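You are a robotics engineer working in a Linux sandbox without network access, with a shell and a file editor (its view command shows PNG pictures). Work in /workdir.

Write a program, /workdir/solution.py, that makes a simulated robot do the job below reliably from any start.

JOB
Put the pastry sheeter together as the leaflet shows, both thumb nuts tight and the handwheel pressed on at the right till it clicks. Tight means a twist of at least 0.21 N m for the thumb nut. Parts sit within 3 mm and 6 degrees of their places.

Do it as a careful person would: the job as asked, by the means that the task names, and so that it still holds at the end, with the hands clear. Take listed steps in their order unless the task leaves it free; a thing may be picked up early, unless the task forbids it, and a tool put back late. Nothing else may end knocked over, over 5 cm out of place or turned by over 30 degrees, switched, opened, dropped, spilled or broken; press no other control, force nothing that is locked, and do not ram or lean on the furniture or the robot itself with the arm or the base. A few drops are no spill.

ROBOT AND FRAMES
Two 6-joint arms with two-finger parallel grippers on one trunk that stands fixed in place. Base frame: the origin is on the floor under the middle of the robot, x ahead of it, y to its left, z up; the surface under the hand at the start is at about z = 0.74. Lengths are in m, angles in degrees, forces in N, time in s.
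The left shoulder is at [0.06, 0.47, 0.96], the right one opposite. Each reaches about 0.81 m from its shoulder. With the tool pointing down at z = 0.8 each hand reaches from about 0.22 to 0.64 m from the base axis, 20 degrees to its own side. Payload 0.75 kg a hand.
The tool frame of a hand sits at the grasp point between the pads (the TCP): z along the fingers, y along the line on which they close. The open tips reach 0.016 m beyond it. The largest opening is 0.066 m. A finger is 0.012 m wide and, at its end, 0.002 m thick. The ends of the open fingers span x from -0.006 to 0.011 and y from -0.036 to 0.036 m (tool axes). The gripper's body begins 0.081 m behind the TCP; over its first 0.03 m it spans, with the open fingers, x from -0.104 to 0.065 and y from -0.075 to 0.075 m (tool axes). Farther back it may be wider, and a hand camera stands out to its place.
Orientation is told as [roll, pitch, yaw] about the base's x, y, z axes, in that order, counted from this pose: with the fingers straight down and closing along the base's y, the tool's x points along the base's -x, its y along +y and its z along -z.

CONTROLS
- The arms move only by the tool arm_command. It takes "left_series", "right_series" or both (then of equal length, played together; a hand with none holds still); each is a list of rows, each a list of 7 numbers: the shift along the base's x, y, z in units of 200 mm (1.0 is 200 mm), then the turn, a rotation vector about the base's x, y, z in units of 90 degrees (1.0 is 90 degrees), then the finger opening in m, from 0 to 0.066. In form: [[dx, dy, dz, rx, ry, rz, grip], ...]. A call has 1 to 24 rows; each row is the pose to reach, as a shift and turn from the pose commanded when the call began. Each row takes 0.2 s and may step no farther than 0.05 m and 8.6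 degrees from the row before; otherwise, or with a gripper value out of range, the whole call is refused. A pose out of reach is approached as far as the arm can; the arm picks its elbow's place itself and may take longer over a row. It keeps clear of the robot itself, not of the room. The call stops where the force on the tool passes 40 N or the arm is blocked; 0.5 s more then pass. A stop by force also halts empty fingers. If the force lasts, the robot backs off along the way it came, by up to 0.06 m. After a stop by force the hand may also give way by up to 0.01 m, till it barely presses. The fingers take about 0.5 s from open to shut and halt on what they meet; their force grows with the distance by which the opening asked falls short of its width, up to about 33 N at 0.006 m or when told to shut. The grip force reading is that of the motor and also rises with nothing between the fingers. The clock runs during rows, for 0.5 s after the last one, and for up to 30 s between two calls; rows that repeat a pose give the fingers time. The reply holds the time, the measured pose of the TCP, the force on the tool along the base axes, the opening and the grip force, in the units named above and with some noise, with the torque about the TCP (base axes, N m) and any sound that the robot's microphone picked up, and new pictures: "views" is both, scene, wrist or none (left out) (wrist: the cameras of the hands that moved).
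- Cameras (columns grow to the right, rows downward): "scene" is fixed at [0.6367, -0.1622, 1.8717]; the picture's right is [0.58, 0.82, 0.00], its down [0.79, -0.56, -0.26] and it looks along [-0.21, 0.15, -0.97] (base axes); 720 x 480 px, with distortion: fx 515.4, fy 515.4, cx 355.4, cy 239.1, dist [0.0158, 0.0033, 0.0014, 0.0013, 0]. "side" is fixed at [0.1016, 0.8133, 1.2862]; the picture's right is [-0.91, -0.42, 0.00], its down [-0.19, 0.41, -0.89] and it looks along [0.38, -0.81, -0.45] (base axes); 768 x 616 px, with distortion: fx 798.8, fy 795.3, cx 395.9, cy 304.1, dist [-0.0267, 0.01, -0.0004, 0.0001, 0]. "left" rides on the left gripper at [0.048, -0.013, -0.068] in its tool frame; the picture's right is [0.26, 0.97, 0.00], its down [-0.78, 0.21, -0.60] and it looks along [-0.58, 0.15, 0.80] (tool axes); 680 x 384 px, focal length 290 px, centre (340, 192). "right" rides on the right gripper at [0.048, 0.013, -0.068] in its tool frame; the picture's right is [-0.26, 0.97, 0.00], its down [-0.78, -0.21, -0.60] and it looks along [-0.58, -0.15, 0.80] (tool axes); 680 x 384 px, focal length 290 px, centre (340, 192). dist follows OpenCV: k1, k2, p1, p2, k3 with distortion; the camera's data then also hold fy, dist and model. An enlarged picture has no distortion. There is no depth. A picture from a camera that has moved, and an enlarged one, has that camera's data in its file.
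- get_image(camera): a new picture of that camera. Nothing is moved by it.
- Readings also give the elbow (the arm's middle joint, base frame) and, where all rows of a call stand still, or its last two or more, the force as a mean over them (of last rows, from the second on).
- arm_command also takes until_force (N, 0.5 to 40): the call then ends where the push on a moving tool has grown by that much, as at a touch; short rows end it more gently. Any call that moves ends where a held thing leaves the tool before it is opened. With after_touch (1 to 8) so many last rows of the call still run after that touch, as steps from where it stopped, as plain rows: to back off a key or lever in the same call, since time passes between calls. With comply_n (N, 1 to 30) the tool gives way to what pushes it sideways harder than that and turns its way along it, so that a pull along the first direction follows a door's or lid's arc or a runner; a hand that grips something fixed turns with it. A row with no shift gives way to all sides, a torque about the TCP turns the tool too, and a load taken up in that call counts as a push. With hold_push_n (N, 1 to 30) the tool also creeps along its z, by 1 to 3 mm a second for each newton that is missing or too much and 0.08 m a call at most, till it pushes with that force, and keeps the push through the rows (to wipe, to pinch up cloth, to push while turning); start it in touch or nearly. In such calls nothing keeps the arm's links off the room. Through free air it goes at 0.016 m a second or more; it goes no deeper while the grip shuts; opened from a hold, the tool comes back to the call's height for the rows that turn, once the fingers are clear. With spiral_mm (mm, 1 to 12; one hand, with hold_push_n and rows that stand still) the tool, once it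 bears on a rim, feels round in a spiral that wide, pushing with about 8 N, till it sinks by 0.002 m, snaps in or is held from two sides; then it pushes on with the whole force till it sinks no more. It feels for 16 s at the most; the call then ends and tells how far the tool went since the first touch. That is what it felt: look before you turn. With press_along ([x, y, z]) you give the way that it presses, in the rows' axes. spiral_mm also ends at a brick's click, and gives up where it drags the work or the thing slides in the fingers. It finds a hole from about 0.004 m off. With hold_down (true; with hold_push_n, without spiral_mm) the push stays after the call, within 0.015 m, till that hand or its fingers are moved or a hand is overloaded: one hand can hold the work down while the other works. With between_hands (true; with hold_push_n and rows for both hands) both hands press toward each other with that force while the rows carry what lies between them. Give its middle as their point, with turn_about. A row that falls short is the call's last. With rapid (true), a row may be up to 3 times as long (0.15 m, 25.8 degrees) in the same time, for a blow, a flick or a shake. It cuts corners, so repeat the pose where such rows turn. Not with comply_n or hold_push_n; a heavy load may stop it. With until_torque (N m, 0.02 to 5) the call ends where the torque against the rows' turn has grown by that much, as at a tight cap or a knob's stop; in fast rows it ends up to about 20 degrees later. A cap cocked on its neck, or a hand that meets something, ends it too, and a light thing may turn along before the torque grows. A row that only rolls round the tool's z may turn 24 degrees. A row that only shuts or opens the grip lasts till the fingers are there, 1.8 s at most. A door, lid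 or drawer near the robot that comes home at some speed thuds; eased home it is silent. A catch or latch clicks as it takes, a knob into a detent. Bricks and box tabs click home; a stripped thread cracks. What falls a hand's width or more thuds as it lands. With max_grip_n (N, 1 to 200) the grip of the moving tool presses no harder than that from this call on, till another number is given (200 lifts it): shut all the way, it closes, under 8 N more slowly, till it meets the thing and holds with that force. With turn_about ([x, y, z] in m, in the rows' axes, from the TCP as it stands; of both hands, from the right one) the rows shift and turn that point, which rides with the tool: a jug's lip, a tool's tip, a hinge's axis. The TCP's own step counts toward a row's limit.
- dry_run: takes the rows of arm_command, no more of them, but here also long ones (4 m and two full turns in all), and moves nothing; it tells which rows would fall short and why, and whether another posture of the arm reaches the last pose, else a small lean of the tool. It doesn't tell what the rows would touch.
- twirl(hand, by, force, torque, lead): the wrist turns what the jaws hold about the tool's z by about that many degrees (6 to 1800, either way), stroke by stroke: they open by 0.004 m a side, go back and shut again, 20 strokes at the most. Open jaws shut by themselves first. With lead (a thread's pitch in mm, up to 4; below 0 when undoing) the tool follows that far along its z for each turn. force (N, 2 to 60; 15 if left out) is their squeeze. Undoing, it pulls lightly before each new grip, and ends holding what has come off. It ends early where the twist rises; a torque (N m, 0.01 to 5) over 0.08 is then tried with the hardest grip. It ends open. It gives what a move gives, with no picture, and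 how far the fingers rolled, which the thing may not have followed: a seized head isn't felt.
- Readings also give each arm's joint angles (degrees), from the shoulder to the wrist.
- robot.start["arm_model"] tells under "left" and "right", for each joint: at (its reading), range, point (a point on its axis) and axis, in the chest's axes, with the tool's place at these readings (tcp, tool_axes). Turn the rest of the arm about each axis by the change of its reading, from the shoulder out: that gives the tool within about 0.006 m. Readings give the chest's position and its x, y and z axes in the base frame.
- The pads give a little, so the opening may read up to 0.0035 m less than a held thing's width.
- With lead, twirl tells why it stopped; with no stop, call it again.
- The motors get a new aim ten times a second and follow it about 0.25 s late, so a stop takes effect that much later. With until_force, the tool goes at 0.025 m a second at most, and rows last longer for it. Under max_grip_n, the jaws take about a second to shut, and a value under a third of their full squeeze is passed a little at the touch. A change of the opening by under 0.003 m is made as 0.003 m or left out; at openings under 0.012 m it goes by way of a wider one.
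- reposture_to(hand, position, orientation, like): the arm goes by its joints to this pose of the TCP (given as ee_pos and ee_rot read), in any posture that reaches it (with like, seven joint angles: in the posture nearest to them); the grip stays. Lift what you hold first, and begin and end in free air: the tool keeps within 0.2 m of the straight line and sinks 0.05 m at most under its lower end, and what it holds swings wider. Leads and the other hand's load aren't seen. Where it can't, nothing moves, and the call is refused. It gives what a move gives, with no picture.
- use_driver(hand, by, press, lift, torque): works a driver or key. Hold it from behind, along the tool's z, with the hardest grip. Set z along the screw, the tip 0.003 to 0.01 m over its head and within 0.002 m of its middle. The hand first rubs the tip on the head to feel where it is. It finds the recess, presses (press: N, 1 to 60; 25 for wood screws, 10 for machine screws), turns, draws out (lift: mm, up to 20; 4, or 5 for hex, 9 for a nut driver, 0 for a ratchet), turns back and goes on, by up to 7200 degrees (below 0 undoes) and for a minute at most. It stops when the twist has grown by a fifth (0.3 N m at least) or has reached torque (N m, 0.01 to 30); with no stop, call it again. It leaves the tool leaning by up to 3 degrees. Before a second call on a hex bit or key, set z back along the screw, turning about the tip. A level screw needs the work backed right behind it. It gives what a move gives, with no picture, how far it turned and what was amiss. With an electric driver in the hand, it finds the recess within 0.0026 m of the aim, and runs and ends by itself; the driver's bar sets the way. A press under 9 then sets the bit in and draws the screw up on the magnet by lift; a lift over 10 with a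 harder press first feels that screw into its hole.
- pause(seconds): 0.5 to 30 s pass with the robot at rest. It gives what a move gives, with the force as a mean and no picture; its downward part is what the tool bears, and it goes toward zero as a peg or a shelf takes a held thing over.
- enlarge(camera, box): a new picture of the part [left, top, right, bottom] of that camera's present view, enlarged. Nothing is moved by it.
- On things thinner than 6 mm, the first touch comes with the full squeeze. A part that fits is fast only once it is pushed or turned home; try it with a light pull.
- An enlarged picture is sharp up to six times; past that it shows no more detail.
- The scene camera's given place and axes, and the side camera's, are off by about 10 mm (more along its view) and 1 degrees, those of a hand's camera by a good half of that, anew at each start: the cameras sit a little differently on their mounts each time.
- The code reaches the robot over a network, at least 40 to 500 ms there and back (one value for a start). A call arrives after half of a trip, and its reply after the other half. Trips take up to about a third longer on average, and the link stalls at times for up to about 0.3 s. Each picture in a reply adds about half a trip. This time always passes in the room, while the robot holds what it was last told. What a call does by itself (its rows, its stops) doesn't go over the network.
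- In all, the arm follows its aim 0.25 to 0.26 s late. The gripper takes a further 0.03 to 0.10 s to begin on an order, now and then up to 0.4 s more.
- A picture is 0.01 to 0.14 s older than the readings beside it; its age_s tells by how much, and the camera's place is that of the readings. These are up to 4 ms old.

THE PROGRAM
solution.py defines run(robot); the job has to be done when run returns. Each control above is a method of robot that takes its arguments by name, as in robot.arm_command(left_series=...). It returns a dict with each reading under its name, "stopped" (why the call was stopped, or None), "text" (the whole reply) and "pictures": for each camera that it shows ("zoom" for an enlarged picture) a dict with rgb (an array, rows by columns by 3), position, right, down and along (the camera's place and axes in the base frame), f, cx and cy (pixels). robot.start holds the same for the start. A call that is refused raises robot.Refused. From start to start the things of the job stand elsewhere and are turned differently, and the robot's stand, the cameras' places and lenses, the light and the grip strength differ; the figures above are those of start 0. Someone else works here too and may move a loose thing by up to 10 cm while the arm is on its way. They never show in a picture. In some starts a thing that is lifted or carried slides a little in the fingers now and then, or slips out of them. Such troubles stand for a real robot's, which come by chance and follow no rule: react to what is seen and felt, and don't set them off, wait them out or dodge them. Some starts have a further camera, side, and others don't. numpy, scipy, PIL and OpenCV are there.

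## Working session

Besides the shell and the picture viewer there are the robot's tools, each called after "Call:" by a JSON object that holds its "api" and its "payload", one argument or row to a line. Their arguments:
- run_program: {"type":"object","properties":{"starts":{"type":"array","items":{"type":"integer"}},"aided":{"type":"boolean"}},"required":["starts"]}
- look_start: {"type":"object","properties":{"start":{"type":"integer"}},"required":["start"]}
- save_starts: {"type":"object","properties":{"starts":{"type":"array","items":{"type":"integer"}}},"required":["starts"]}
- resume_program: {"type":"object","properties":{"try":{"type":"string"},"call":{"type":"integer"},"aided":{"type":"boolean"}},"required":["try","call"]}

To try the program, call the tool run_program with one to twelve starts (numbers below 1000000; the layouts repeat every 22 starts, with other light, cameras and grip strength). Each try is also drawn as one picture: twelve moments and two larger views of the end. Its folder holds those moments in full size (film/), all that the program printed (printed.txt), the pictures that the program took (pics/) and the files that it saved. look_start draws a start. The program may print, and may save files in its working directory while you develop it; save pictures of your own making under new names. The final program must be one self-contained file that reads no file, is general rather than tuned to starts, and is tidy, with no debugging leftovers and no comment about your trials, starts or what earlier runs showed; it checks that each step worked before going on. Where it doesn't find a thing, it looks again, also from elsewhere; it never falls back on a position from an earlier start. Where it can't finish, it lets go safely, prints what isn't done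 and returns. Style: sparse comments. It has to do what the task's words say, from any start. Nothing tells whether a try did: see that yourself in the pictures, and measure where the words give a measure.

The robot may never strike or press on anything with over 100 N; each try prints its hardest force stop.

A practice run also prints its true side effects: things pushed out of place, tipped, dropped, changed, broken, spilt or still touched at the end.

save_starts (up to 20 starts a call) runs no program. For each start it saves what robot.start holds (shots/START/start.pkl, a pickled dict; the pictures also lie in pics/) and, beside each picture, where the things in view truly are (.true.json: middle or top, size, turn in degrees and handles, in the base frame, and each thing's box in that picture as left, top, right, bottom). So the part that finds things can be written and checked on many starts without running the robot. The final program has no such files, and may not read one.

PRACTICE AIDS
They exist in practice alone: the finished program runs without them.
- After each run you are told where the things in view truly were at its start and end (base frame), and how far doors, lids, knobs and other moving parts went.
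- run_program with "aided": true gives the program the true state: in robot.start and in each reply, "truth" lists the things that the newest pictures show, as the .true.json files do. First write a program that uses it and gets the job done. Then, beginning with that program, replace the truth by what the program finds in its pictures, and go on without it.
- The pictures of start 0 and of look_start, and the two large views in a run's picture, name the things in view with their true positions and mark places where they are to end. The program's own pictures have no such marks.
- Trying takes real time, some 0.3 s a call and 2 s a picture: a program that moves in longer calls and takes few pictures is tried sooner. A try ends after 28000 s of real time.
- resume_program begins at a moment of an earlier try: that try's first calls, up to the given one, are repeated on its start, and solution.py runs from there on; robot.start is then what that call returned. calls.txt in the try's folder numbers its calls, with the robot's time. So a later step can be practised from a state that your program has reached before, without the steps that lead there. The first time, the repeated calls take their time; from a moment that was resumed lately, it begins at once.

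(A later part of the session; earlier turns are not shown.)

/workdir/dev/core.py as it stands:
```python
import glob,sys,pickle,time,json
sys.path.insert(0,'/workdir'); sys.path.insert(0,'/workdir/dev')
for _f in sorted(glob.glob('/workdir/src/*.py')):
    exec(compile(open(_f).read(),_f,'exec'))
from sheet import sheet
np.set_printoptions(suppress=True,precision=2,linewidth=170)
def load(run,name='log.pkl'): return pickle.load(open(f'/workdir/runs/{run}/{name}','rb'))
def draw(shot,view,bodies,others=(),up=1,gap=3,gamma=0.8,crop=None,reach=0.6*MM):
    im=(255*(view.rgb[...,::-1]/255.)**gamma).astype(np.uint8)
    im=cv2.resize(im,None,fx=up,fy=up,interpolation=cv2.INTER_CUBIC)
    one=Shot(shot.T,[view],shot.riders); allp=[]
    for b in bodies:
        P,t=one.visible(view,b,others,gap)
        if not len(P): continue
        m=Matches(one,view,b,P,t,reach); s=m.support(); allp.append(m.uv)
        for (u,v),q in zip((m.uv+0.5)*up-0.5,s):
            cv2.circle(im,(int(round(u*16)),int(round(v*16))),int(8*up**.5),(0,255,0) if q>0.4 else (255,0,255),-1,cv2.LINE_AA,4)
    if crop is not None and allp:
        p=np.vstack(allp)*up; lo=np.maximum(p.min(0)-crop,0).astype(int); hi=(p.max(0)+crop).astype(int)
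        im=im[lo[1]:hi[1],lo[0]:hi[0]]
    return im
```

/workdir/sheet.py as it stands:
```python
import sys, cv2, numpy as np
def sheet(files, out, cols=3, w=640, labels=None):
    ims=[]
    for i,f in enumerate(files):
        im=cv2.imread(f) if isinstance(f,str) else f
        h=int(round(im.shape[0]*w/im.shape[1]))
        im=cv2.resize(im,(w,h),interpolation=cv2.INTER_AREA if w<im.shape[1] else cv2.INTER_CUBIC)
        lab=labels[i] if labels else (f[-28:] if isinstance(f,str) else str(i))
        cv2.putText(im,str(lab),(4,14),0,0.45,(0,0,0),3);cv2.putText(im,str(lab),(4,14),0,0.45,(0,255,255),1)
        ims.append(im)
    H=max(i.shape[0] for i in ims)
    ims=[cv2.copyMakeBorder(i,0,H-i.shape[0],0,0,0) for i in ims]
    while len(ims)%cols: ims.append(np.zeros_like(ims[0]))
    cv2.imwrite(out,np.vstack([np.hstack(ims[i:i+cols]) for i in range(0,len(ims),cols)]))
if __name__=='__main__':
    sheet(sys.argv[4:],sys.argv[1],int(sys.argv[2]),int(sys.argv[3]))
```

```bash
cd /workdir && cat src/30_kin.py src/35_hand.py src/40_parts.py
```

```text
# ---------------------------------------------------------------- arm kinematics

DOWN = np.diag([-1.0, 1.0, -1.0])
JOINTS = [0, 1, 3, 4, 5, 6]


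def read_pose(reply, side):
    R = Rotation.from_euler('xyz', reply[side + '_ee_rot'], degrees=True).as_matrix()
    return pose(reply[side + '_ee_pos'], R @ DOWN)


class Chain:
    """The joints of one arm as the motors read them, in the base frame."""

    def __init__(self, start, side):
        model = start['arm_model'][side]
        chest = np.array(start['chest position'])
        self.rest = np.array(model['at'])[JOINTS] * DEG
        self.range = np.array(model['range'])[JOINTS] * DEG
        self.points = np.array(model['point'])[JOINTS] + chest
        self.axes = unit(np.array(model['axis'])[JOINTS])
        u, _, vt = np.linalg.svd(np.array(model['tool_axes']).T)
        self.tool = pose(model['tcp'] + chest, u @ vt)

    def forward(self, q):
        """The tool's pose, and a point on and the direction of each joint's axis."""
        R, p = np.eye(3), np.zeros(3)
        points, axes = np.empty((6, 3)), np.empty((6, 3))
        for i in range(6):
            points[i], axes[i] = R @ self.points[i] + p, R @ self.axes[i]
            R = turn(axes[i] * (q[i] - self.rest[i])) @ R
            p = points[i] - R @ self.points[i]
        return pose(p, R) @ self.tool, points, axes

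    def jacobian(self, q):
        T, points, axes = self.forward(q)
        return T, np.hstack([np.cross(axes, T[:3, 3] - points), axes]).T

    def solve(self, T, q):
        """Joint angles near q that reach T, or None."""
        q = np.array(q, float)
        for _ in range(25):
            at, J = self.jacobian(q)
            error = np.r_[T[:3, 3] - at[:3, 3], cv2.Rodrigues(T[:3, :3] @ at[:3, :3].T)[0].ravel()]
            if norm(error) < 2e-4:
                return q
            step = np.linalg.solve(J.T @ J + 2e-5 * np.eye(6), J.T @ error)
            q += step * min(1, 0.5 / np.abs(step).max())
        return None

    def postures(self, poses):
        """Elbow-up joint angles for many poses at once, with the elbow's bend; 0 is out of reach."""
        upright, points, axes = self.forward(np.zeros(6))
        signs = np.sign(axes[np.arange(6), [2, 1, 1, 2, 1, 2]])
        upper, fore = points[2] - points[1], norm(points[4] - points[2])
        R = poses[:, :3, :3] @ upright[:3, :3].T
        wrist = poses[:, :3, 3] - R @ (upright[:3, 3] - points[4]) - points[1]
        heading = np.arctan2(wrist[:, 1], wrist[:, 0])
        bend = np.arccos(np.clip(((wrist ** 2).sum(1) - upper @ upper - fore ** 2) / (2 * norm(upper) * fore), -1, 1))
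        slope = (np.arctan2(norm(wrist[:, :2], axis=1), wrist[:, 2])
                 - np.arctan2(fore * np.sin(bend), norm(upper) + fore * np.cos(bend)))
        crook = np.arctan2(upper[0], upper[2])
        W = Rotation.from_euler('ZY', np.c_[heading, slope + bend]).as_matrix().transpose(0, 2, 1) @ R
        return signs * np.c_[heading, slope - crook, bend + crook, np.arctan2(W[:, 1, 2], W[:, 0, 2]),
                             np.arccos(np.clip(W[:, 2, 2], -1, 1)), np.arctan2(W[:, 2, 1], -W[:, 2, 0])], bend

    def slack(self, q):
        """How far the nearest joint is from its limit."""
        return np.minimum(q - self.range[:, 0], self.range[:, 1] - q).min(-1)


class Calibration:
    """Maps an arm's readings to the world: a base pose, joint offsets and the camera's mount."""

    SPREAD = np.r_[0.03, 0.03, 0.004, np.array([0.4, 0.4, 2.0]) * DEG,
                   np.full(6, 2 * DEG), np.full(3, 0.004), np.full(3, 0.6 * DEG)]

    def __init__(self, chain, base, mount):
        self.chain, self.base0, self.mount0 = chain, base, mount
        self.sightings = []
        self.covariance = np.diag(self.SPREAD ** 2)
        self._use(np.zeros(18))

    def _use(self, x):
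        self.x, self.bias = x, x[6:12]
        self.base, self.mount = moved(self.base0, x[:6], np.zeros(3)), moved(self.mount0, x[12:])

    def tool(self, q):
        return self.base @ self.chain.forward(q + self.bias)[0]

    def camera(self, q):
        return self.tool(q) @ self.mount

    def joints(self, T, q):
        """The readings near q at which the tool truly is at T, or None."""
        q = self.chain.solve(inv(self.base) @ T, q + self.bias)
        return None if q is None else q - self.bias

    def _slopes(self, q):
        T, points, axes = self.chain.forward(q + self.bias)
        T, points, axes = self.base @ T, apply(self.base, points), axes @ self.base[:3, :3].T
        C = T @ self.mount
        base = np.eye(6)
        base[:3, 3:] = np.cross(np.eye(3), C[:3, 3] - self.x[:3]).T
        joints = np.hstack([np.cross(axes, C[:3, 3] - points), axes]).T
        return C, np.hstack([base, joints, np.kron(np.eye(2), T[:3, :3])])

    def doubt(self, q):
        """Covariance of the camera's predicted pose."""
        J = self._slopes(q)[1]
        return J @ self.covariance @ J.T + np.diag(np.repeat([0.4 * MM, 0.06 * DEG], 3) ** 2)

    def learn(self, q, located):
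        floor = np.diag(np.repeat([0.3 * MM, 0.04 * DEG], 3) ** 2)
        self.sightings.append((q, located.T, np.linalg.inv(4 * np.linalg.inv(located.information) + floor)))
        for _ in range(3):
            H, b = np.diag(self.SPREAD ** -2.0), -self.x / self.SPREAD ** 2
            for q, T, W in self.sightings:
                C, J = self._slopes(q)
                r = offset(T, C)
                W = W / (1 + r @ W @ r / 100) if len(self.sightings) > 6 else W
                H, b = H + J.T @ W @ J, b + J.T @ W @ r
            self.covariance = np.linalg.inv(H)
            self._use(self.x + self.covariance @ b)


# ---------------------------------------------------------------- the gripper's shape

WIDE = 0.066
TIP = np.array([3, 0, 15]) * MM
FINGER = [(16, -2.2, 8.2, 0, 1.5), (-34, -21.5, 21, 5.3, 24.3), (-47, -26.5, 27, 6.6, 27.8),
          (-58, -28, 27.5, 7.8, 27.8), (-74, -19.5, 19.5, 8, 27.8)]


def skin(solids, spacing):
    """Points spread over the surfaces of convex solids."""
    points = []
    for corners in solids:
        for a, b, c in corners[ConvexHull(corners).simplices]:
            n = int(max(norm(b - a), norm(c - a), norm(c - b)) / spacing * 1.5) + 1
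            i, j = np.nonzero(np.add.outer(np.arange(n + 1), np.arange(n + 1)) <= n)
            points.append(a + np.outer(i / n, b - a) + np.outer(j / n, c - a))
    points = np.vstack(list(solids) + points)
    return points[np.sort(np.unique(np.round(points / spacing), axis=0, return_index=True)[1])]


def finger_corners(sections):
    return np.array([(x, y, z) for z, x0, x1, y0, y1 in sections for x in (x0, x1) for y in (y0, y1)]) * MM


def palm_points():
    def slab(outline, half):
        return np.array([(x, y, z) for x, z in outline for y in (-half, half)]) * MM

    return skin([slab([(-21, -74), (21, -74), (29, -92), (20, -103), (-21, -103)], 76),
                 slab([(-104, -95), (-120, -123), (-79, -141), (-66, -114)], 22),
                 slab([(-42, -87), (-70, -114), (-70, -135), (15, -135), (15, -87)], 18),
                 slab([(20, -85), (48, -71), (61, -83), (52, -93), (20, -93)], 25),
                 slab([(-40, -135), (40, -135), (40, -215), (-40, -215)], 32)], 7 * MM)


FINGER_POINTS = np.vstack([skin([finger_corners(FINGER[:2])], 2.8 * MM),
                           skin([finger_corners(FINGER[1:])], 6 * MM)])
PALM_POINTS = palm_points()


def hand_points(opening):
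    finger = FINGER_POINTS + Y * opening / 2
    return np.vstack([finger, finger * [1, -1, 1], PALM_POINTS])


def finger_shape(opening):
    s = Shape()
    corners = (finger_corners(FINGER) + Y * opening / 2) / MM
    s.solid(corners)
    s.solid(corners * [1, -1, 1])
    return s.done()


# ---------------------------------------------------------------- the kit

SIDES = (-1, 1)
BENCH = -15 * MM
MAT_X, MAT_Y = (-207, 138), (-428, 428)


def at(x, y, z, R=None):
    return pose(np.array([x, y, z]) * MM, R)


def spins(axis, count):
    return [pose(R=turn(axis * 2 * np.pi * k / count)) for k in range(count)]


def frame_shape():
    s = Shape().box((-85, 85), (-100, 100), (3, 15), 1.7)
    for i, j in itertools.product(SIDES, SIDES):
        s.lathe((62 * i, 78 * j, 0), Z, [(15, 7), (75.1, 7)])
        s.lathe((62 * i, 78 * j, 0), Z, [(75.1, 3.5), (84, 3.5), (87, 1.2)], rings=[0])
        s.prism(1, (78.1 * j, 91.9 * j), [(12.1 * i, 15), (29.9 * i, 15), (29.9 * i, 134.9),
                                          (13.8 * i, 134.9), (12.1 * i, 131.7)])
        s.box((23.8 * i, 27.1 * i), (30.2 * j, 59.8 * j), (15, 20.7))
    for j in SIDES:
        s.box((-12.1, 12.1), (78.1 * j, 91.9 * j), (15, 40))
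        s.lathe((-21 * j, 85 * j, 0), Z, [(134.9, 3.85), (153.6, 3.85), (155.1, 2.9)], rings=[0, 2])
        s.box((-33.4, -29.9), (73.1 * j, 80.5 * j), (90, 130))
        s.box((-42.3, -38.4), (73.1 * j, 84.4 * j), (90, 124))
        s.box((-38.4, -29.9), (80.5 * j, 84.4 * j), (90, 126))
        s.box((-38.4, -33.4), (73.1 * j, 80.5 * j), (90, 94))
    return s.done()


def holder_shape():
    s = Shape()
    for i, j in itertools.product(SIDES, SIDES):
        for x in (10, 90):
            s.solid(list(itertools.product((x + 6.5 * i, x + 10.5 * i), (287 + 83 * j, 293 + 83 * j), (0, 26))))
        s.solid(list(itertools.product((-170 + 2 * i, -170 + 6 * i), (55 * j - 6, 55 * j + 6), (0, 13))))
        s.solid(list(itertools.product((-168, -127), (-190 + 8 * j, -190 + 12 * j), (0, 15))))
        s.solid(list(itertools.product((-147.5 + 24 * i, -147.5 + 34 * i), (-198, -182), (0, 10))))
    for y in (-300, -375):
        s.solid(list(itertools.product((-163, -157), (y - 3, y + 3), (0, 9))))
    s.solid(list(itertools.product((-100, -49), (205, 375), (0, 7.5))))
    return s.done()


def block_shape(height, notch=None):
    s = Shape(0.35)
    solid = notch or height
    for ends, w in (((-10.35, -7.5), 16.95), ((-7.5, 7.5), 11.5), ((7.5, 10.35), 16.95)):
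        s.prism(1, ends, [(x * i, z) for i in SIDES for x, z in ((w - 1.7, 0), (w, 2.3), (w, solid))])
        for i in SIDES if notch else ():
            s.prism(1, ends, [(6.5 * i, notch), (w * i, notch), (w * i, height),
                              (8.35 * i, height), (6.5 * i, height - 3.1)])
    return s.done()


def roller_shape(spline):
    s = Shape().lathe((0, 0, 0), Y, [(-73.4, 16.8), (-71.5, 19), (71.5, 19), (73.4, 16.8)])
    for j in SIDES:
        s.lathe((0, 0, 0), Y * j, [(73.4, 5.95), (99.9, 5.95)])
    if spline:
        s.lathe((0, 0, 0), -Y, [(99.9, 4.2), (112, 4.2), (116, 2.5)], rings=[2])
    return s.done()


def table_shape():
    s = Shape().box((-27.9, 27.9), (-65.9, 65.9), (10, 12.5))
    for i in SIDES:
        s.box((-27.9, 27.9), (63.4 * i, 65.9 * i), (12.5, 23))
        s.box((24.6 * i, 27 * i), (-60.4, 60.4), (0, 10))
        s.box((-11.8, 11.8), (65.9 * i, 88.8 * i), (10, 12.5)).ring((0, 78 * i, 12.5), Z, 4.3)
    return s.done()


def pan_shape():
    s = Shape()
    s.solid(list(itertools.product((-19.8, 19.8), (-72.4, 72.4), (0, 2))))
    for i in SIDES:
        s.box((19.8 * i, 22.4 * i), (-71.5, 71.5), (0, 16), 0.2)
        s.box((-19, 19), (72.4 * i, 74.8 * i), (0, 16), 0.2)
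    return s.done()


def bridge_shape():
    s = Shape().box((-30, 30), (-96, 96), (0, 5.8)).box((-7, 7), (-34.8, 34.8), (5.8, 27.7), 2.8)
    return s.ring((-21, 85, 5.8), Z, 4.55).ring((21, -85, 5.8), Z, 4.55).done()


def nut_shape():
    s = Shape(0.35).lathe((0, 0, 0), Z, [(0, 8), (6, 8)])
    s.lathe((0, 0, 0), Z, [(6, 13.9), (6.6, 14.4), (17.4, 14.4), (18, 13.9)], rings=[0, 3])
    return s.ring((0, 0, 18), Z, 4.25).ring((0, 0, 0), Z, 4.8).done()


def wheel_shape():
    s = Shape().lathe((0, 0, 0), Y, [(-7, 35), (-4, 38), (4, 38), (7, 35)])
    s.lathe((0, 0, 0), Y, [(7, 11), (15, 11)], rings=[1])
    s.lathe((31, 0, 0), Y, [(-32, 3.7), (-28, 5.8), (-20, 5.8), (-7, 3.5)], rings=[0])
    s.ring((0, 7, 0), Y, 29).ring((0, -7, 0), Y, 29).ring((0, -7.1, 0), Y, 11)
    return s.ring((0, 15, 0), Y, 5.95).done()


FRAME = Body(frame_shape(), pose(), 'frame')
MAT = Body(Shape(2).box(MAT_X, MAT_Y, (-15, 0), 2).done(), pose(), 'mat')
HOLDERS = Body(holder_shape(), pose(), 'holders', 1.5 * MM)


class Kind:
    """A kind of part. twins leave it looking the same; downs are the ways it can lie."""

    def __init__(self, name, colour, shape, twins, downs, holder=None, squeeze=200):
        self.name, self.colour, self.shape, self.twins = name, colour, shape, np.array(twins)
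        self.holder, self.squeeze = holder, squeeze
        self.skin = skin(shape.corners, 2.5 * MM)
        self.rests = []
        for down in downs:
            R = swing(unit(down), -Z)
            low = (shape.vertices @ R.T)[:, 2].min()
            self.rests.append(pose(-R @ shape.centre * [1, 1, 0] - low * Z, R))
        self.grasps = []

    def pinch(self, closing, width, points, tilts, depth=0.0, cost=0.0, down=-Z):
        """Adds grasps whose fingertips reach depth past one of the points."""
        for point, tilt, flip in itertools.product(points, tilts, SIDES):
            y, z = closing * flip, turn(closing * tilt * DEG) @ down
            x = np.cross(y, z)
            T = at(*(np.array(point) + (depth - 16) * z - 3 * x), np.column_stack([x, y, z]))
            if self.shape.distance(apply(T, hand_points((width + 5) * MM))).min() > 0.8 * MM:
                lever = norm(np.array(point) * MM - self.shape.centre)
                self.grasps.append(Grasp(T, width * MM, cost + 15 * lever))
        return self


class Grasp:
    def __init__(self, T, width, cost):
        self.T, self.width, self.cost = T, width, cost


def make_kinds():
    around, leaning, halves = range(-180, 180, 15), range(-60, 61, 15), spins(Z, 2)
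    kinds = []
    for name, colour, height, notch, levels in (('lower bearing', 'brass', 26.7, 14.3, (9,)),
                                                ('gap block', 'green', 41, 28.5, (13, 22)),
                                                ('top block', 'black', 26.8, None, (11, 17))):
        block = Kind(name, colour, block_shape(height, notch), halves, (-Z, Y, X, Z))
        block.pinch(Y, 20.7, [(x, 0, z) for x in (-5, 0, 5) for z in levels], around)
        kinds.append(block.pinch(X, 33, [(0, 0, (notch or height) * 0.55)], around, 5, cost=0.5))
    steel = Kind('steel roller', 'steel', roller_shape(True), spins(Y, 24), [-Z], at(10, 290, 22.6))
    wood = Kind('wooden roller', 'wood', roller_shape(False),
                [a @ b for a in spins(Y, 24) for b in halves], [-Z], at(90, 290, 22.6))
    for roller, ahead in ((steel, 12), (wood, 25)):
        kinds.append(roller.pinch(X, 37, [(0, y, 0) for y in (-ahead, 0, ahead)], leaning, 8))
    table = Kind('dough table', 'steel', table_shape(), halves, (-Z, Z, X))
    table.pinch(X, 55.5, [(0, y, 8) for y in (0, -20, -40)], around, 2)
    for tilt in range(-60, 61, 10):
        table.pinch(Y, 2.5, [(x, -64.65, 14 + 5.2 * abs(np.sin(tilt * DEG))) for x in (-20, 0, 20)],
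                    [tilt], cost=1)
    table.pinch(X, 23.6, [(0, -77, 11.2)], range(20, 66, 5), 3.5, cost=2)
    pan = Kind('flour pan', 'yellow', pan_shape(), halves, (-Z, Z, X), squeeze=15)
    pan.pinch(X, 44.8, [(0, y, 9) for y in (0, -15, -30, -45)], around, 2.5)
    pan.pinch(X, 2.6, [(21.1, y, 8) for y in (-30, 0, 30)], leaning, cost=1)
    guard = Kind('finger guard', 'orange', Shape().box((-1.55, 1.55), (-79.6, 79.6), (-22.5, 22.5), 0.5).done(),
                 [a @ b for a in spins(Y, 2) for b in halves], [X], at(-170, 0, 22.5))
    guard.pinch(X, 3.1, [(0, y, z) for y in (0, -25) for z in (4, 10)], leaning)
    bridge = Kind('bridge plate', 'steel', bridge_shape(), halves, [-Z], at(-74.5, 290, 8.5))
    bridge.pinch(X, 14, [(0, y, 13) for y in (0, -14)], leaning)
    nut = Kind('thumb nut', 'brass', nut_shape(), spins(Z, 24), (-Z, X, Z))
    nut.pinch(Y, 28.5, [(0, 0, 12)], range(-180, 180, 10), 3.5)
    wheel = Kind('handwheel', 'red', wheel_shape(), [pose()], [(0, 1, -0.33), (-0.38, -1, 0)],
                 at(-147.6, -190, 38.2))
    for tilt in around:
        wheel.pinch(Y, 14, [turn(Y * tilt * DEG) @ Z * 31], [tilt], 2)
    return {kind.name: kind for kind in kinds + [table, pan, guard, bridge, nut, wheel]}


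class Seat:
    """A place in the sheeter. A part first meets its guides entry above it and may slide the last drop."""

    def __init__(self, kind, label, T, entry, drop=0.0, way=-Z):
        self.kind, self.label, self.T = kind, label, T
        self.entry, self.drop, self.way = entry * MM, drop * MM, way


def make_seats(kinds):
    def pair(name, z, entry, drop):
        return [Seat(kinds[name], f'{side} {name}', at(0, 85 * j, z), entry, drop)
                for side, j in (('left', 1), ('right', -1))]

    def single(name, T, *rest):
        return Seat(kinds[name], name, T, *rest)

    return [single('flour pan', at(0, 0, 15), 6),
            *pair('lower bearing', 40, 95, 18),
            single('steel roller', at(0, 0, 60.3), 25, 6),
            *pair('gap block', 66.7, 68, 18),
            single('wooden roller', at(0, 0, 101.2), 25, 6),
            *pair('top block', 107.7, 27, 12),
            Seat(kinds['dough table'], 'back dough table', at(62, 0, 65.1), 12, 6),
            Seat(kinds['dough table'], 'front dough table', at(-62, 0, 65.1), 12, 6),
            single('finger guard', at(-35.9, 0, 116.5), 36, 12),
            single('bridge plate', at(0, 0, 135), 20, 6),
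            Seat(kinds['thumb nut'], 'left thumb nut', at(-21, 85, 140.8), 14.3),
            Seat(kinds['thumb nut'], 'right thumb nut', at(21, -85, 140.8), 14.3),
            single('handwheel', at(0, -115, 60.3), 16, 9, Y)]
```

View /workdir/start0/pics/000_side.png

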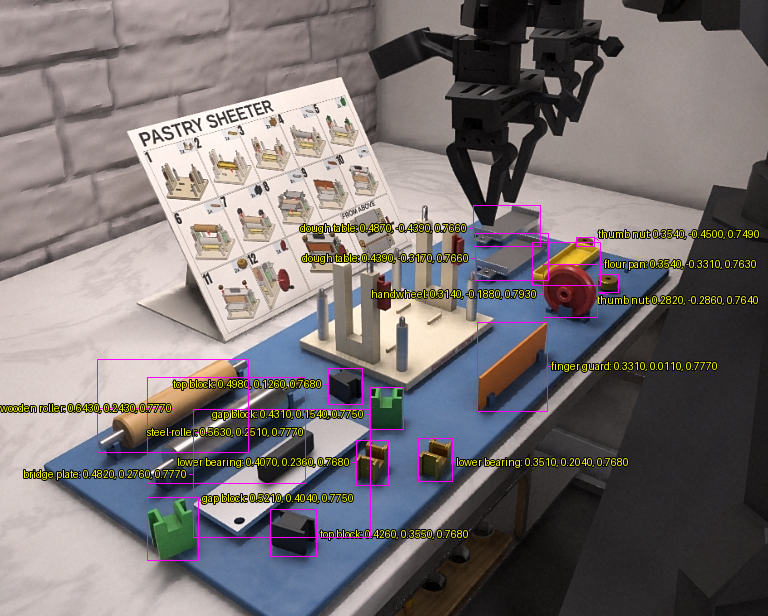

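View /workdir/start0/pics/000_scene.png

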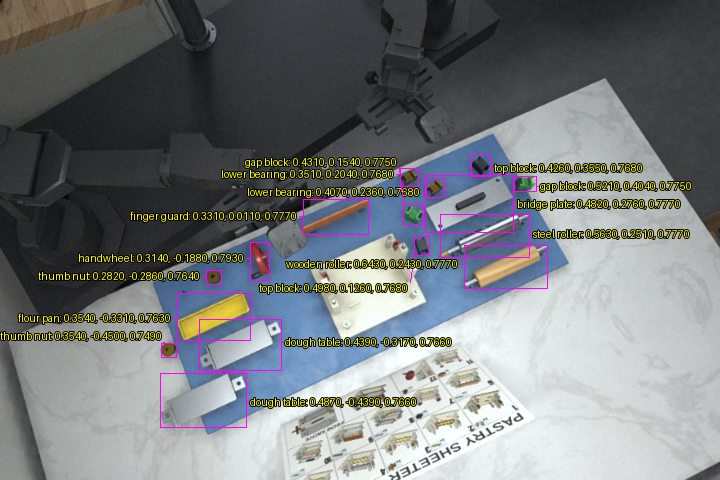

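```bash
cd /workdir && cat dev/truth.py dev/tray.py && ls shots/0 shots/0/pics runs/006_* runs/007_start0 | head -80 && python3 -c "
import json
d=json.load(open([f for f in __import__('glob').glob('shots/0/**/*.true.json',recursive=True)][0]))
print(json.dumps(d)[:3000])
"; ls v | head -100
```

```text
import json,glob,numpy as np
def truth(s):
    out=[]
    for f in sorted(glob.glob(f'/workdir/shots/{s}/pics/*.true.json')):
        for t in json.load(open(f))['things']:
            if not any(o['name']==t['name'] and o['centre']==t['centre'] for o in out): out.append(t)
    return out
from calp import *
A=pickle.load(open('p_all.pkl','rb'))
for kind in('guard','steel','wood','bridge','wheel'):
    S=B[kind](NS(A[kind]))
    import io,contextlib
    with contextlib.redirect_stdout(io.StringIO()): obs=gather(kind,S)
    for sh,b,_ in obs: print(kind,b.T[:3,3]*1000+[0,0,3],turn_vector(b.T[:3,:3])/DEG)
ims=[]
for st in('0','12'):
    D=DS[st]; acc=np.zeros((700,1200,3),np.float32); best=np.zeros((700,1200),np.float32)
    xs,ys=np.meshgrid(400-np.arange(700),600-np.arange(1200),indexing='ij'); G=np.stack([xs,ys,xs*0-3],-1)*MM
    for i,e in enumerate(D['log']):
        T=K[st,e['side']]['cams'][i]; v=View(e['pics'][0]); C=apply(inv(T),G); uv=v.project(C).astype(np.float32)
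        w=(T[2,3]/norm(C,axis=-1))**3*v.contains(uv)*(uv[...,1]<110)*(C[...,2]>0)
        m=w>best; acc[m]=cv2.remap(v.rgb[...,::-1],uv,None,cv2.INTER_LINEAR)[m]; best[m]=w[m]
    im=acc.astype(np.uint8)
    for x in range(-300,400,100): cv2.line(im,(0,400-x),(1200,400-x),(0,255,0)); cv2.putText(im,str(x),(0,398-x),0,0.45,(0,0,255))
    for y in range(-500,600,100): cv2.line(im,(600-y,0),(600-y,700),(0,255,0)); cv2.putText(im,str(y),(602-y,12),0,0.45,(0,0,255))
    ims.append(im)
cv2.imwrite('../v/a.png',np.vstack(ims))
runs/006_start0:
calls.txt
film
film.png
log.pkl
pics
printed.txt
solution.py

runs/006_start1:
calls.txt
film
film.png
log.pkl
pics
printed.txt
solution.py

runs/006_start12:
calls.txt
film
film.png
log.pkl
pics
printed.txt
solution.py

runs/006_start4:
calls.txt
film
film.png
log.pkl
pics
printed.txt
solution.py

runs/007_start0:
calls.txt
film
film.png
log.pkl
pics
printed.txt
solution.py

shots/0:
pics
start.pkl

shots/0/pics:
000_left.json
000_left.png
000_left.true.json
000_right.json
000_right.png
000_right.true.json
000_scene.json
000_scene.png
000_scene.true.json
000_side.json
000_side.png
000_side.true.json
{"time_s": 0.0, "things": [{"name": "flour pan", "centre": [0.354, -0.331, 0.763], "size": [0.15, 0.045, 0.016], "yaw": -101.0, "tilt": 0, "foot_top_z": [0.755, 0.771], "box": [532, 242, 600, 285]}, {"name": "lower bearing", "centre": [0.407, 0.236, 0.768], "size": [0.021, 0.034, 0.027], "yaw": -177.0, "tilt": 0, "foot_top_z": [0.755, 0.781], "box": [356, 440, 388, 485]}, {"name": "lower bearing", "centre": [0.351, 0.204, 0.768], "size": [0.021, 0.034, 0.027], "yaw": -1.0, "tilt": 0, "foot_top_z": [0.755, 0.781], "box": [418, 438, 452, 481]}, {"name": "gap block", "centre": [0.431, 0.154, 0.775], "size": [0.021, 0.034, 0.041], "yaw": 113.0, "tilt":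 0, "foot_top_z": [0.755, 0.796], "box": [370, 387, 403, 429]}, {"name": "gap block", "centre": [0.521, 0.404, 0.775], "size": [0.021, 0.034, 0.041], "yaw": -32.0, "tilt": 0, "foot_top_z": [0.755, 0.796], "box": [147, 497, 198, 560]}, {"name": "top block", "centre": [0.498, 0.126, 0.768], "size": [0.021, 0.034, 0.027], "yaw": -110.0, "tilt": 0, "foot_top_z": [0.755, 0.782], "box": [328, 368, 362, 404]}, {"name": "top block", "centre": [0.426, 0.355, 0.768], "size": [0.021, 0.034, 0.027], "yaw": 93.0, "tilt": 0, "foot_top_z": [0.755, 0.782], "box": [270, 509, 316, 556]}, {"name": "steel roller", "centre": [0.563, 0.251, 0.777], "size": [0.038, 0.038, 0.217], "yaw": -11.0, "tilt": 90, "foot_top_z": [0.756, 0.798], "box": [147, 377, 305, 483]}, {"name": "wooden roller", "centre": [0.643, 0.243, 0.777], "size": [0.038, 0.038, 0.2], "yaw": -11.0, "tilt": 90, "foot_top_z": [0.756, 0.798], "box": [97, 359, 248, 452]}, {"name": "dough table", "centre": [0.439, -0.317, 0.766], "size": [0.178, 0.056, 0.023], "yaw": -101.0, "tilt": 0, "foot_top_z": [0.755, 0.778], "box": [475, 233, 548, 280]}, {"name": "dough table", "centre": [0.487, -0.439, 0.766], "size": [0.178, 0.056, 0.023], "yaw": -102.0, "tilt": 0, "foot_top_z": [0.755, 0.778], "box": [473, 205, 540, 246]}, {"name": "finger guard", "centre": [0.331, 0.011, 0.777], "size": [0.159, 0.003, 0.045], "yaw": -101.0, "tilt": 0, "foot_top_z": [0.755, 0.8], "box": [477, 322, 547, 411]}, {"name": "bridge plate", "centre": [0.482, 0.276, 0.777], "size": [0.192, 0.06, 0.028], "yaw": -101.0, "tilt": 0, "foot_top_z": [0.763, 0.791], "box": [193, 409, 370, 537]}, {"name": "thumb nut", "centre": [0.282, -0.286, 0.764], "size": [0.029, 0.029, 0.018], "yaw": -101.0, "tilt": 0, "foot_top_z": [0.755, 0.773], "box": [597, 274, 618, 292]}, {"name":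 "thumb nut", "centre": [0.354, -0.45, 0.749], "size": [0.029, 0.029, 0.018], "yaw": 172.0, "tilt": 0, "foot_top_z": [0.74, 0.758], "box": [576, 237, 594, 246]}, {"name": "handwheel", "centre": [0.314, -0.188, 0.793], "size": [0.076, 0.076, 0.047], "yaw": -11.0, "tilt": 90, "foot_top_z": [0.753, 0.833], "box": [543, 264, 597, 317]}]}
a.png
b.png
```

```bash
cd /workdir && cat dev/x_fi.py dev/x_fr.py dev/fi3.py dev/fr4.py; ls runs; python3 -c "
import pickle,numpy as np
s=pickle.load(open('shots/0/start.pkl','rb'))
print(s.keys()); print(s['arm_model']['left']); print({k:(v if k!='rgb' else v.shape) for k,v in s['pictures']['left'].items()})
"; head -c 1200 runs/012*/printed.txt
```

```text
import pickle
def run(robot):
    st=robot.start; C=camera_pose(st['pictures']['side']); out=[]
    robot.arm_command(left_series=[[0,0,0,0,0,0,0.021]]*3)
    for a in(0,45,90,135,180,-90,-45):
        z=C[:3,1]; x=turn(z*a*DEG)@C[:3,2]; R=np.column_stack([x,np.cross(z,x),z]); p=apply(C,[0,0.04,0.6])
        e=Rotation.from_matrix(R@DOWN).as_euler('xyz',degrees=True)
        try: r=robot.reposture_to(hand='left',position=[float(v) for v in p],orientation=[float(v) for v in e])
        except Exception as x: print(a,x); continue
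        r=robot.pause(seconds=0.5); V=View(st['pictures']['side']); pics=[]
        for dz,zm in((-0.035,4),(-0.07,2)):
            u,v=V.project(apply(inv(C)@read_pose(r,'left'),[0,0,dz])); w,h=384/zm,308/zm
            pics.append(robot.enlarge(camera='side',box=[int(u-w),int(v-h),int(u+w),int(v+h)])['pictures']['zoom'])
        out.append(dict(a=a,reply={k:v for k,v in r.items() if k!='pictures'},pics=pics,own=robot.get_image(camera='left')['pictures']['left']))
    pickle.dump(dict(out=out,start=dict(st)),open('log.pkl','wb'))
import pickle
def run(robot):
    st=robot.start; S=('left','right'); ch={s:Chain(st,s) for s in S}; cmd={s:read_pose(st,s) for s in S}; out=[]
    qc={s:ch[s].rest.copy() for s in S}
    def go(goal,tag,n=None,hold=0):
        rows={}
        d={s:offset(ch[s].forward(goal[s])[0],cmd[s]) for s in S}
        n=max(max(n or 1,int(np.ceil(max(norm(v[:3])/0.03,norm(v[3:])/DEG/6)))) for v in d.values())
        for s in S:
            rows[s+'_series']=[[float(x) for x in np.r_[d[s][:3]*min(k/n,1)/0.2,d[s][3:]*min(k/n,1)/(np.pi/2),0.066]] for k in range(1,n+1+hold)]
            cmd[s]=moved(cmd[s],d[s]); qc[s]=goal[s].copy()
        r=robot.arm_command(**rows); out.append(dict(tag=tag,qc=dict(qc),reply={k:v for k,v in r.items() if k!='pictures'}))
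    rng=np.random.default_rng(0)
    for p,tilt in(((0.36,0.17,0.98),0),((0.42,0.14,0.99),30)):
        q0={s:ch[s].solve(pose(np.array(p)*[1,k,1],turn(-Y*tilt*DEG)@DOWN),ch[s].rest) for s,k in zip(S,(1,-1))}
        go(q0,'to'); go(q0,'still')
        for sign,n in((1,10),(-1,18),(1,8)):
            for i in range(n): go({s:qc[s]+sign*0.15*DEG for s in S},'ramp')
        for i in range(24):
            go({s:q0[s]+rng.normal(0,1.2*DEG,6) for s in S},'rand',n=[1,4][i%2])
            if i%4==0: go(qc,'still',hold=3)
    pickle.dump(dict(out=out,start=dict(st)),open('log.pkl','wb'))
from core import *
D=load('012_start0'); ims=[]
for k in(0,1):
  for e in D['out'][:6]:
    if k and e['a'] not in(0,90,-90,180): continue
    im=e['pics'][k]['rgb'][...,::-1]; ims.append((255*(im/255)**0.55).astype(np.uint8))
print([e['a'] for e in D['out']])
sheet(ims[:9],'../v/a.png',3,640)
from fr3 import *
cols=[]
for run in('011_start3','011_start0'):
  for s in('left','right'):
    D,ch,Q,C=get(run,s); n=len(Q)
    tau=np.array([ch.jacobian(q*DEG)[1].T@np.r_[e['reply'][s+'_contact_force'],e['reply'][s+'_moment']] for q,e in zip(Q,D['out'])])
    E=Q-C; R=[]; out=[]
    for j in range(6):
        def res(x):
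            d,b=x; p=np.clip(Q[:-1,j],C[1:,j]+b-d,C[1:,j]+b+d); return Q[1:,j]-p
        f=least_squares(res,[0.3,0]); R.append(res(f.x)); k=np.polyfit(tau[:,j],E[:,j],1)
        out.append(f'j{j} d={f.x[0]:.2f} b={f.x[1]:.2f} rms={R[-1].std():.2f} | kp={1/k[0]/DEG:.0f} resid={np.std(E[:,j]-np.polyval(k,tau[:,j])):.2f} tau {np.percentile(tau[:,j],5):.2f}..{np.percentile(tau[:,j],95):.2f}')
    print(run,s); print('\n'.join(out)); R=np.array(R).T
    X_=np.array([ch.jacobian(q*DEG)[1]@r*DEG for q,r in zip(Q[1:],R)]); print(' cart rms',X_[:,:3].std(0)*1000,X_[:,3:].std(0)/DEG)
    print(' ramp',X_[2:36,:3].std(0)*1000,' corr j',np.corrcoef(R.T)[np.triu_indices(6,1)])
    if (run,s) in(('011_start3','left'),('011_start0','right')):
        kp=[43,265,227,10.4,37,10.4]
        cols.append(plot([(f'{run} {s} j{j}',[E[:,j],tau[:,j]/kp[j]/DEG]) for j in range(6)],None))
cv2.imwrite('../v/a.png',np.hstack(cols))
003_start0
004_start0
005_start0
006_start0
006_start1
006_start12
006_start4
007_start0
007_start1
007_start12
008_start0
009_start3
010_start0
010_start3
010_start5
011_start0
011_start3
012_start0
dict_keys(['stopped', 'text', 'time', 'left_ee_pos', 'left_ee_rot', 'left_contact_force', 'left_moment', 'left_opening', 'left_gripper_force', 'left_joint angles', 'left_elbow', 'right_ee_pos', 'right_ee_rot', 'right_contact_force', 'right_moment', 'right_opening', 'right_gripper_force', 'right_joint angles', 'right_elbow', 'chest position', 'chest axes', 'pictures', 'arm_model'])
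{'at': [50.32, 8.45, 0.0, 82.68, 0.01, 89.66, 50.27], 'range': [[-175.0, 175.0], [-104.0, 70.0], [0.0, 0.0], [2.0, 178.0], [-175.0, 175.0], [-105.0, 126.0], [-175.0, 175.0]], 'point': [[0.06, 0.47, -0.048], [0.06, 0.47, 0.0], [0.06, 0.47, 0.0], [0.1258, 0.3907, 0.288], [0.2534, 0.2368, 0.2841], [0.3173, 0.1599, 0.2821], [0.3163, 0.161, 0.1774]], 'axis': [[0.0, 0.0, -1.0], [0.7696, 0.6385, 0.0], [0.0, 0.0, 0.0], [0.7696, 0.6385, 0.0], [-0.6384, 0.7695, 0.0196], [0.7696, 0.6385, -0.0002], [0.009, -0.0104, 0.9999]], 'slides': [False, False, False, False, False, False, False], 'tcp': [0.3155, 0.162, 0.0824], 'tool_axes': [[-1.0, 0.0, 0.0082], [0.0001, 0.9999, 0.0104], [-0.0082, 0.0104, -0.9999]]}
{'position': array([0.2676, 0.1479, 1.1113]), 'right': array([-0.2555,  0.9668,  0.0107]), 'down': array([0.7804, 0.1997, 0.5924]), 'along': array([ 0.5706,  0.1597, -0.8055]), 'f': 290.4, 'cx': 340.0, 'cy': 192.0, 'age_s': 0.023, 'rgb': (384, 680, 3)}
```

```bash
cd /workdir && python3 -c "
import cv2
from sheet import sheet
sheet([cv2.imread(f'shots/{s}/pics/000_scene.png') for s in range(22,40)],'v/a.png',6,300,[str(s) for s in range(22,40)])
"
```

```text
(no output)
```

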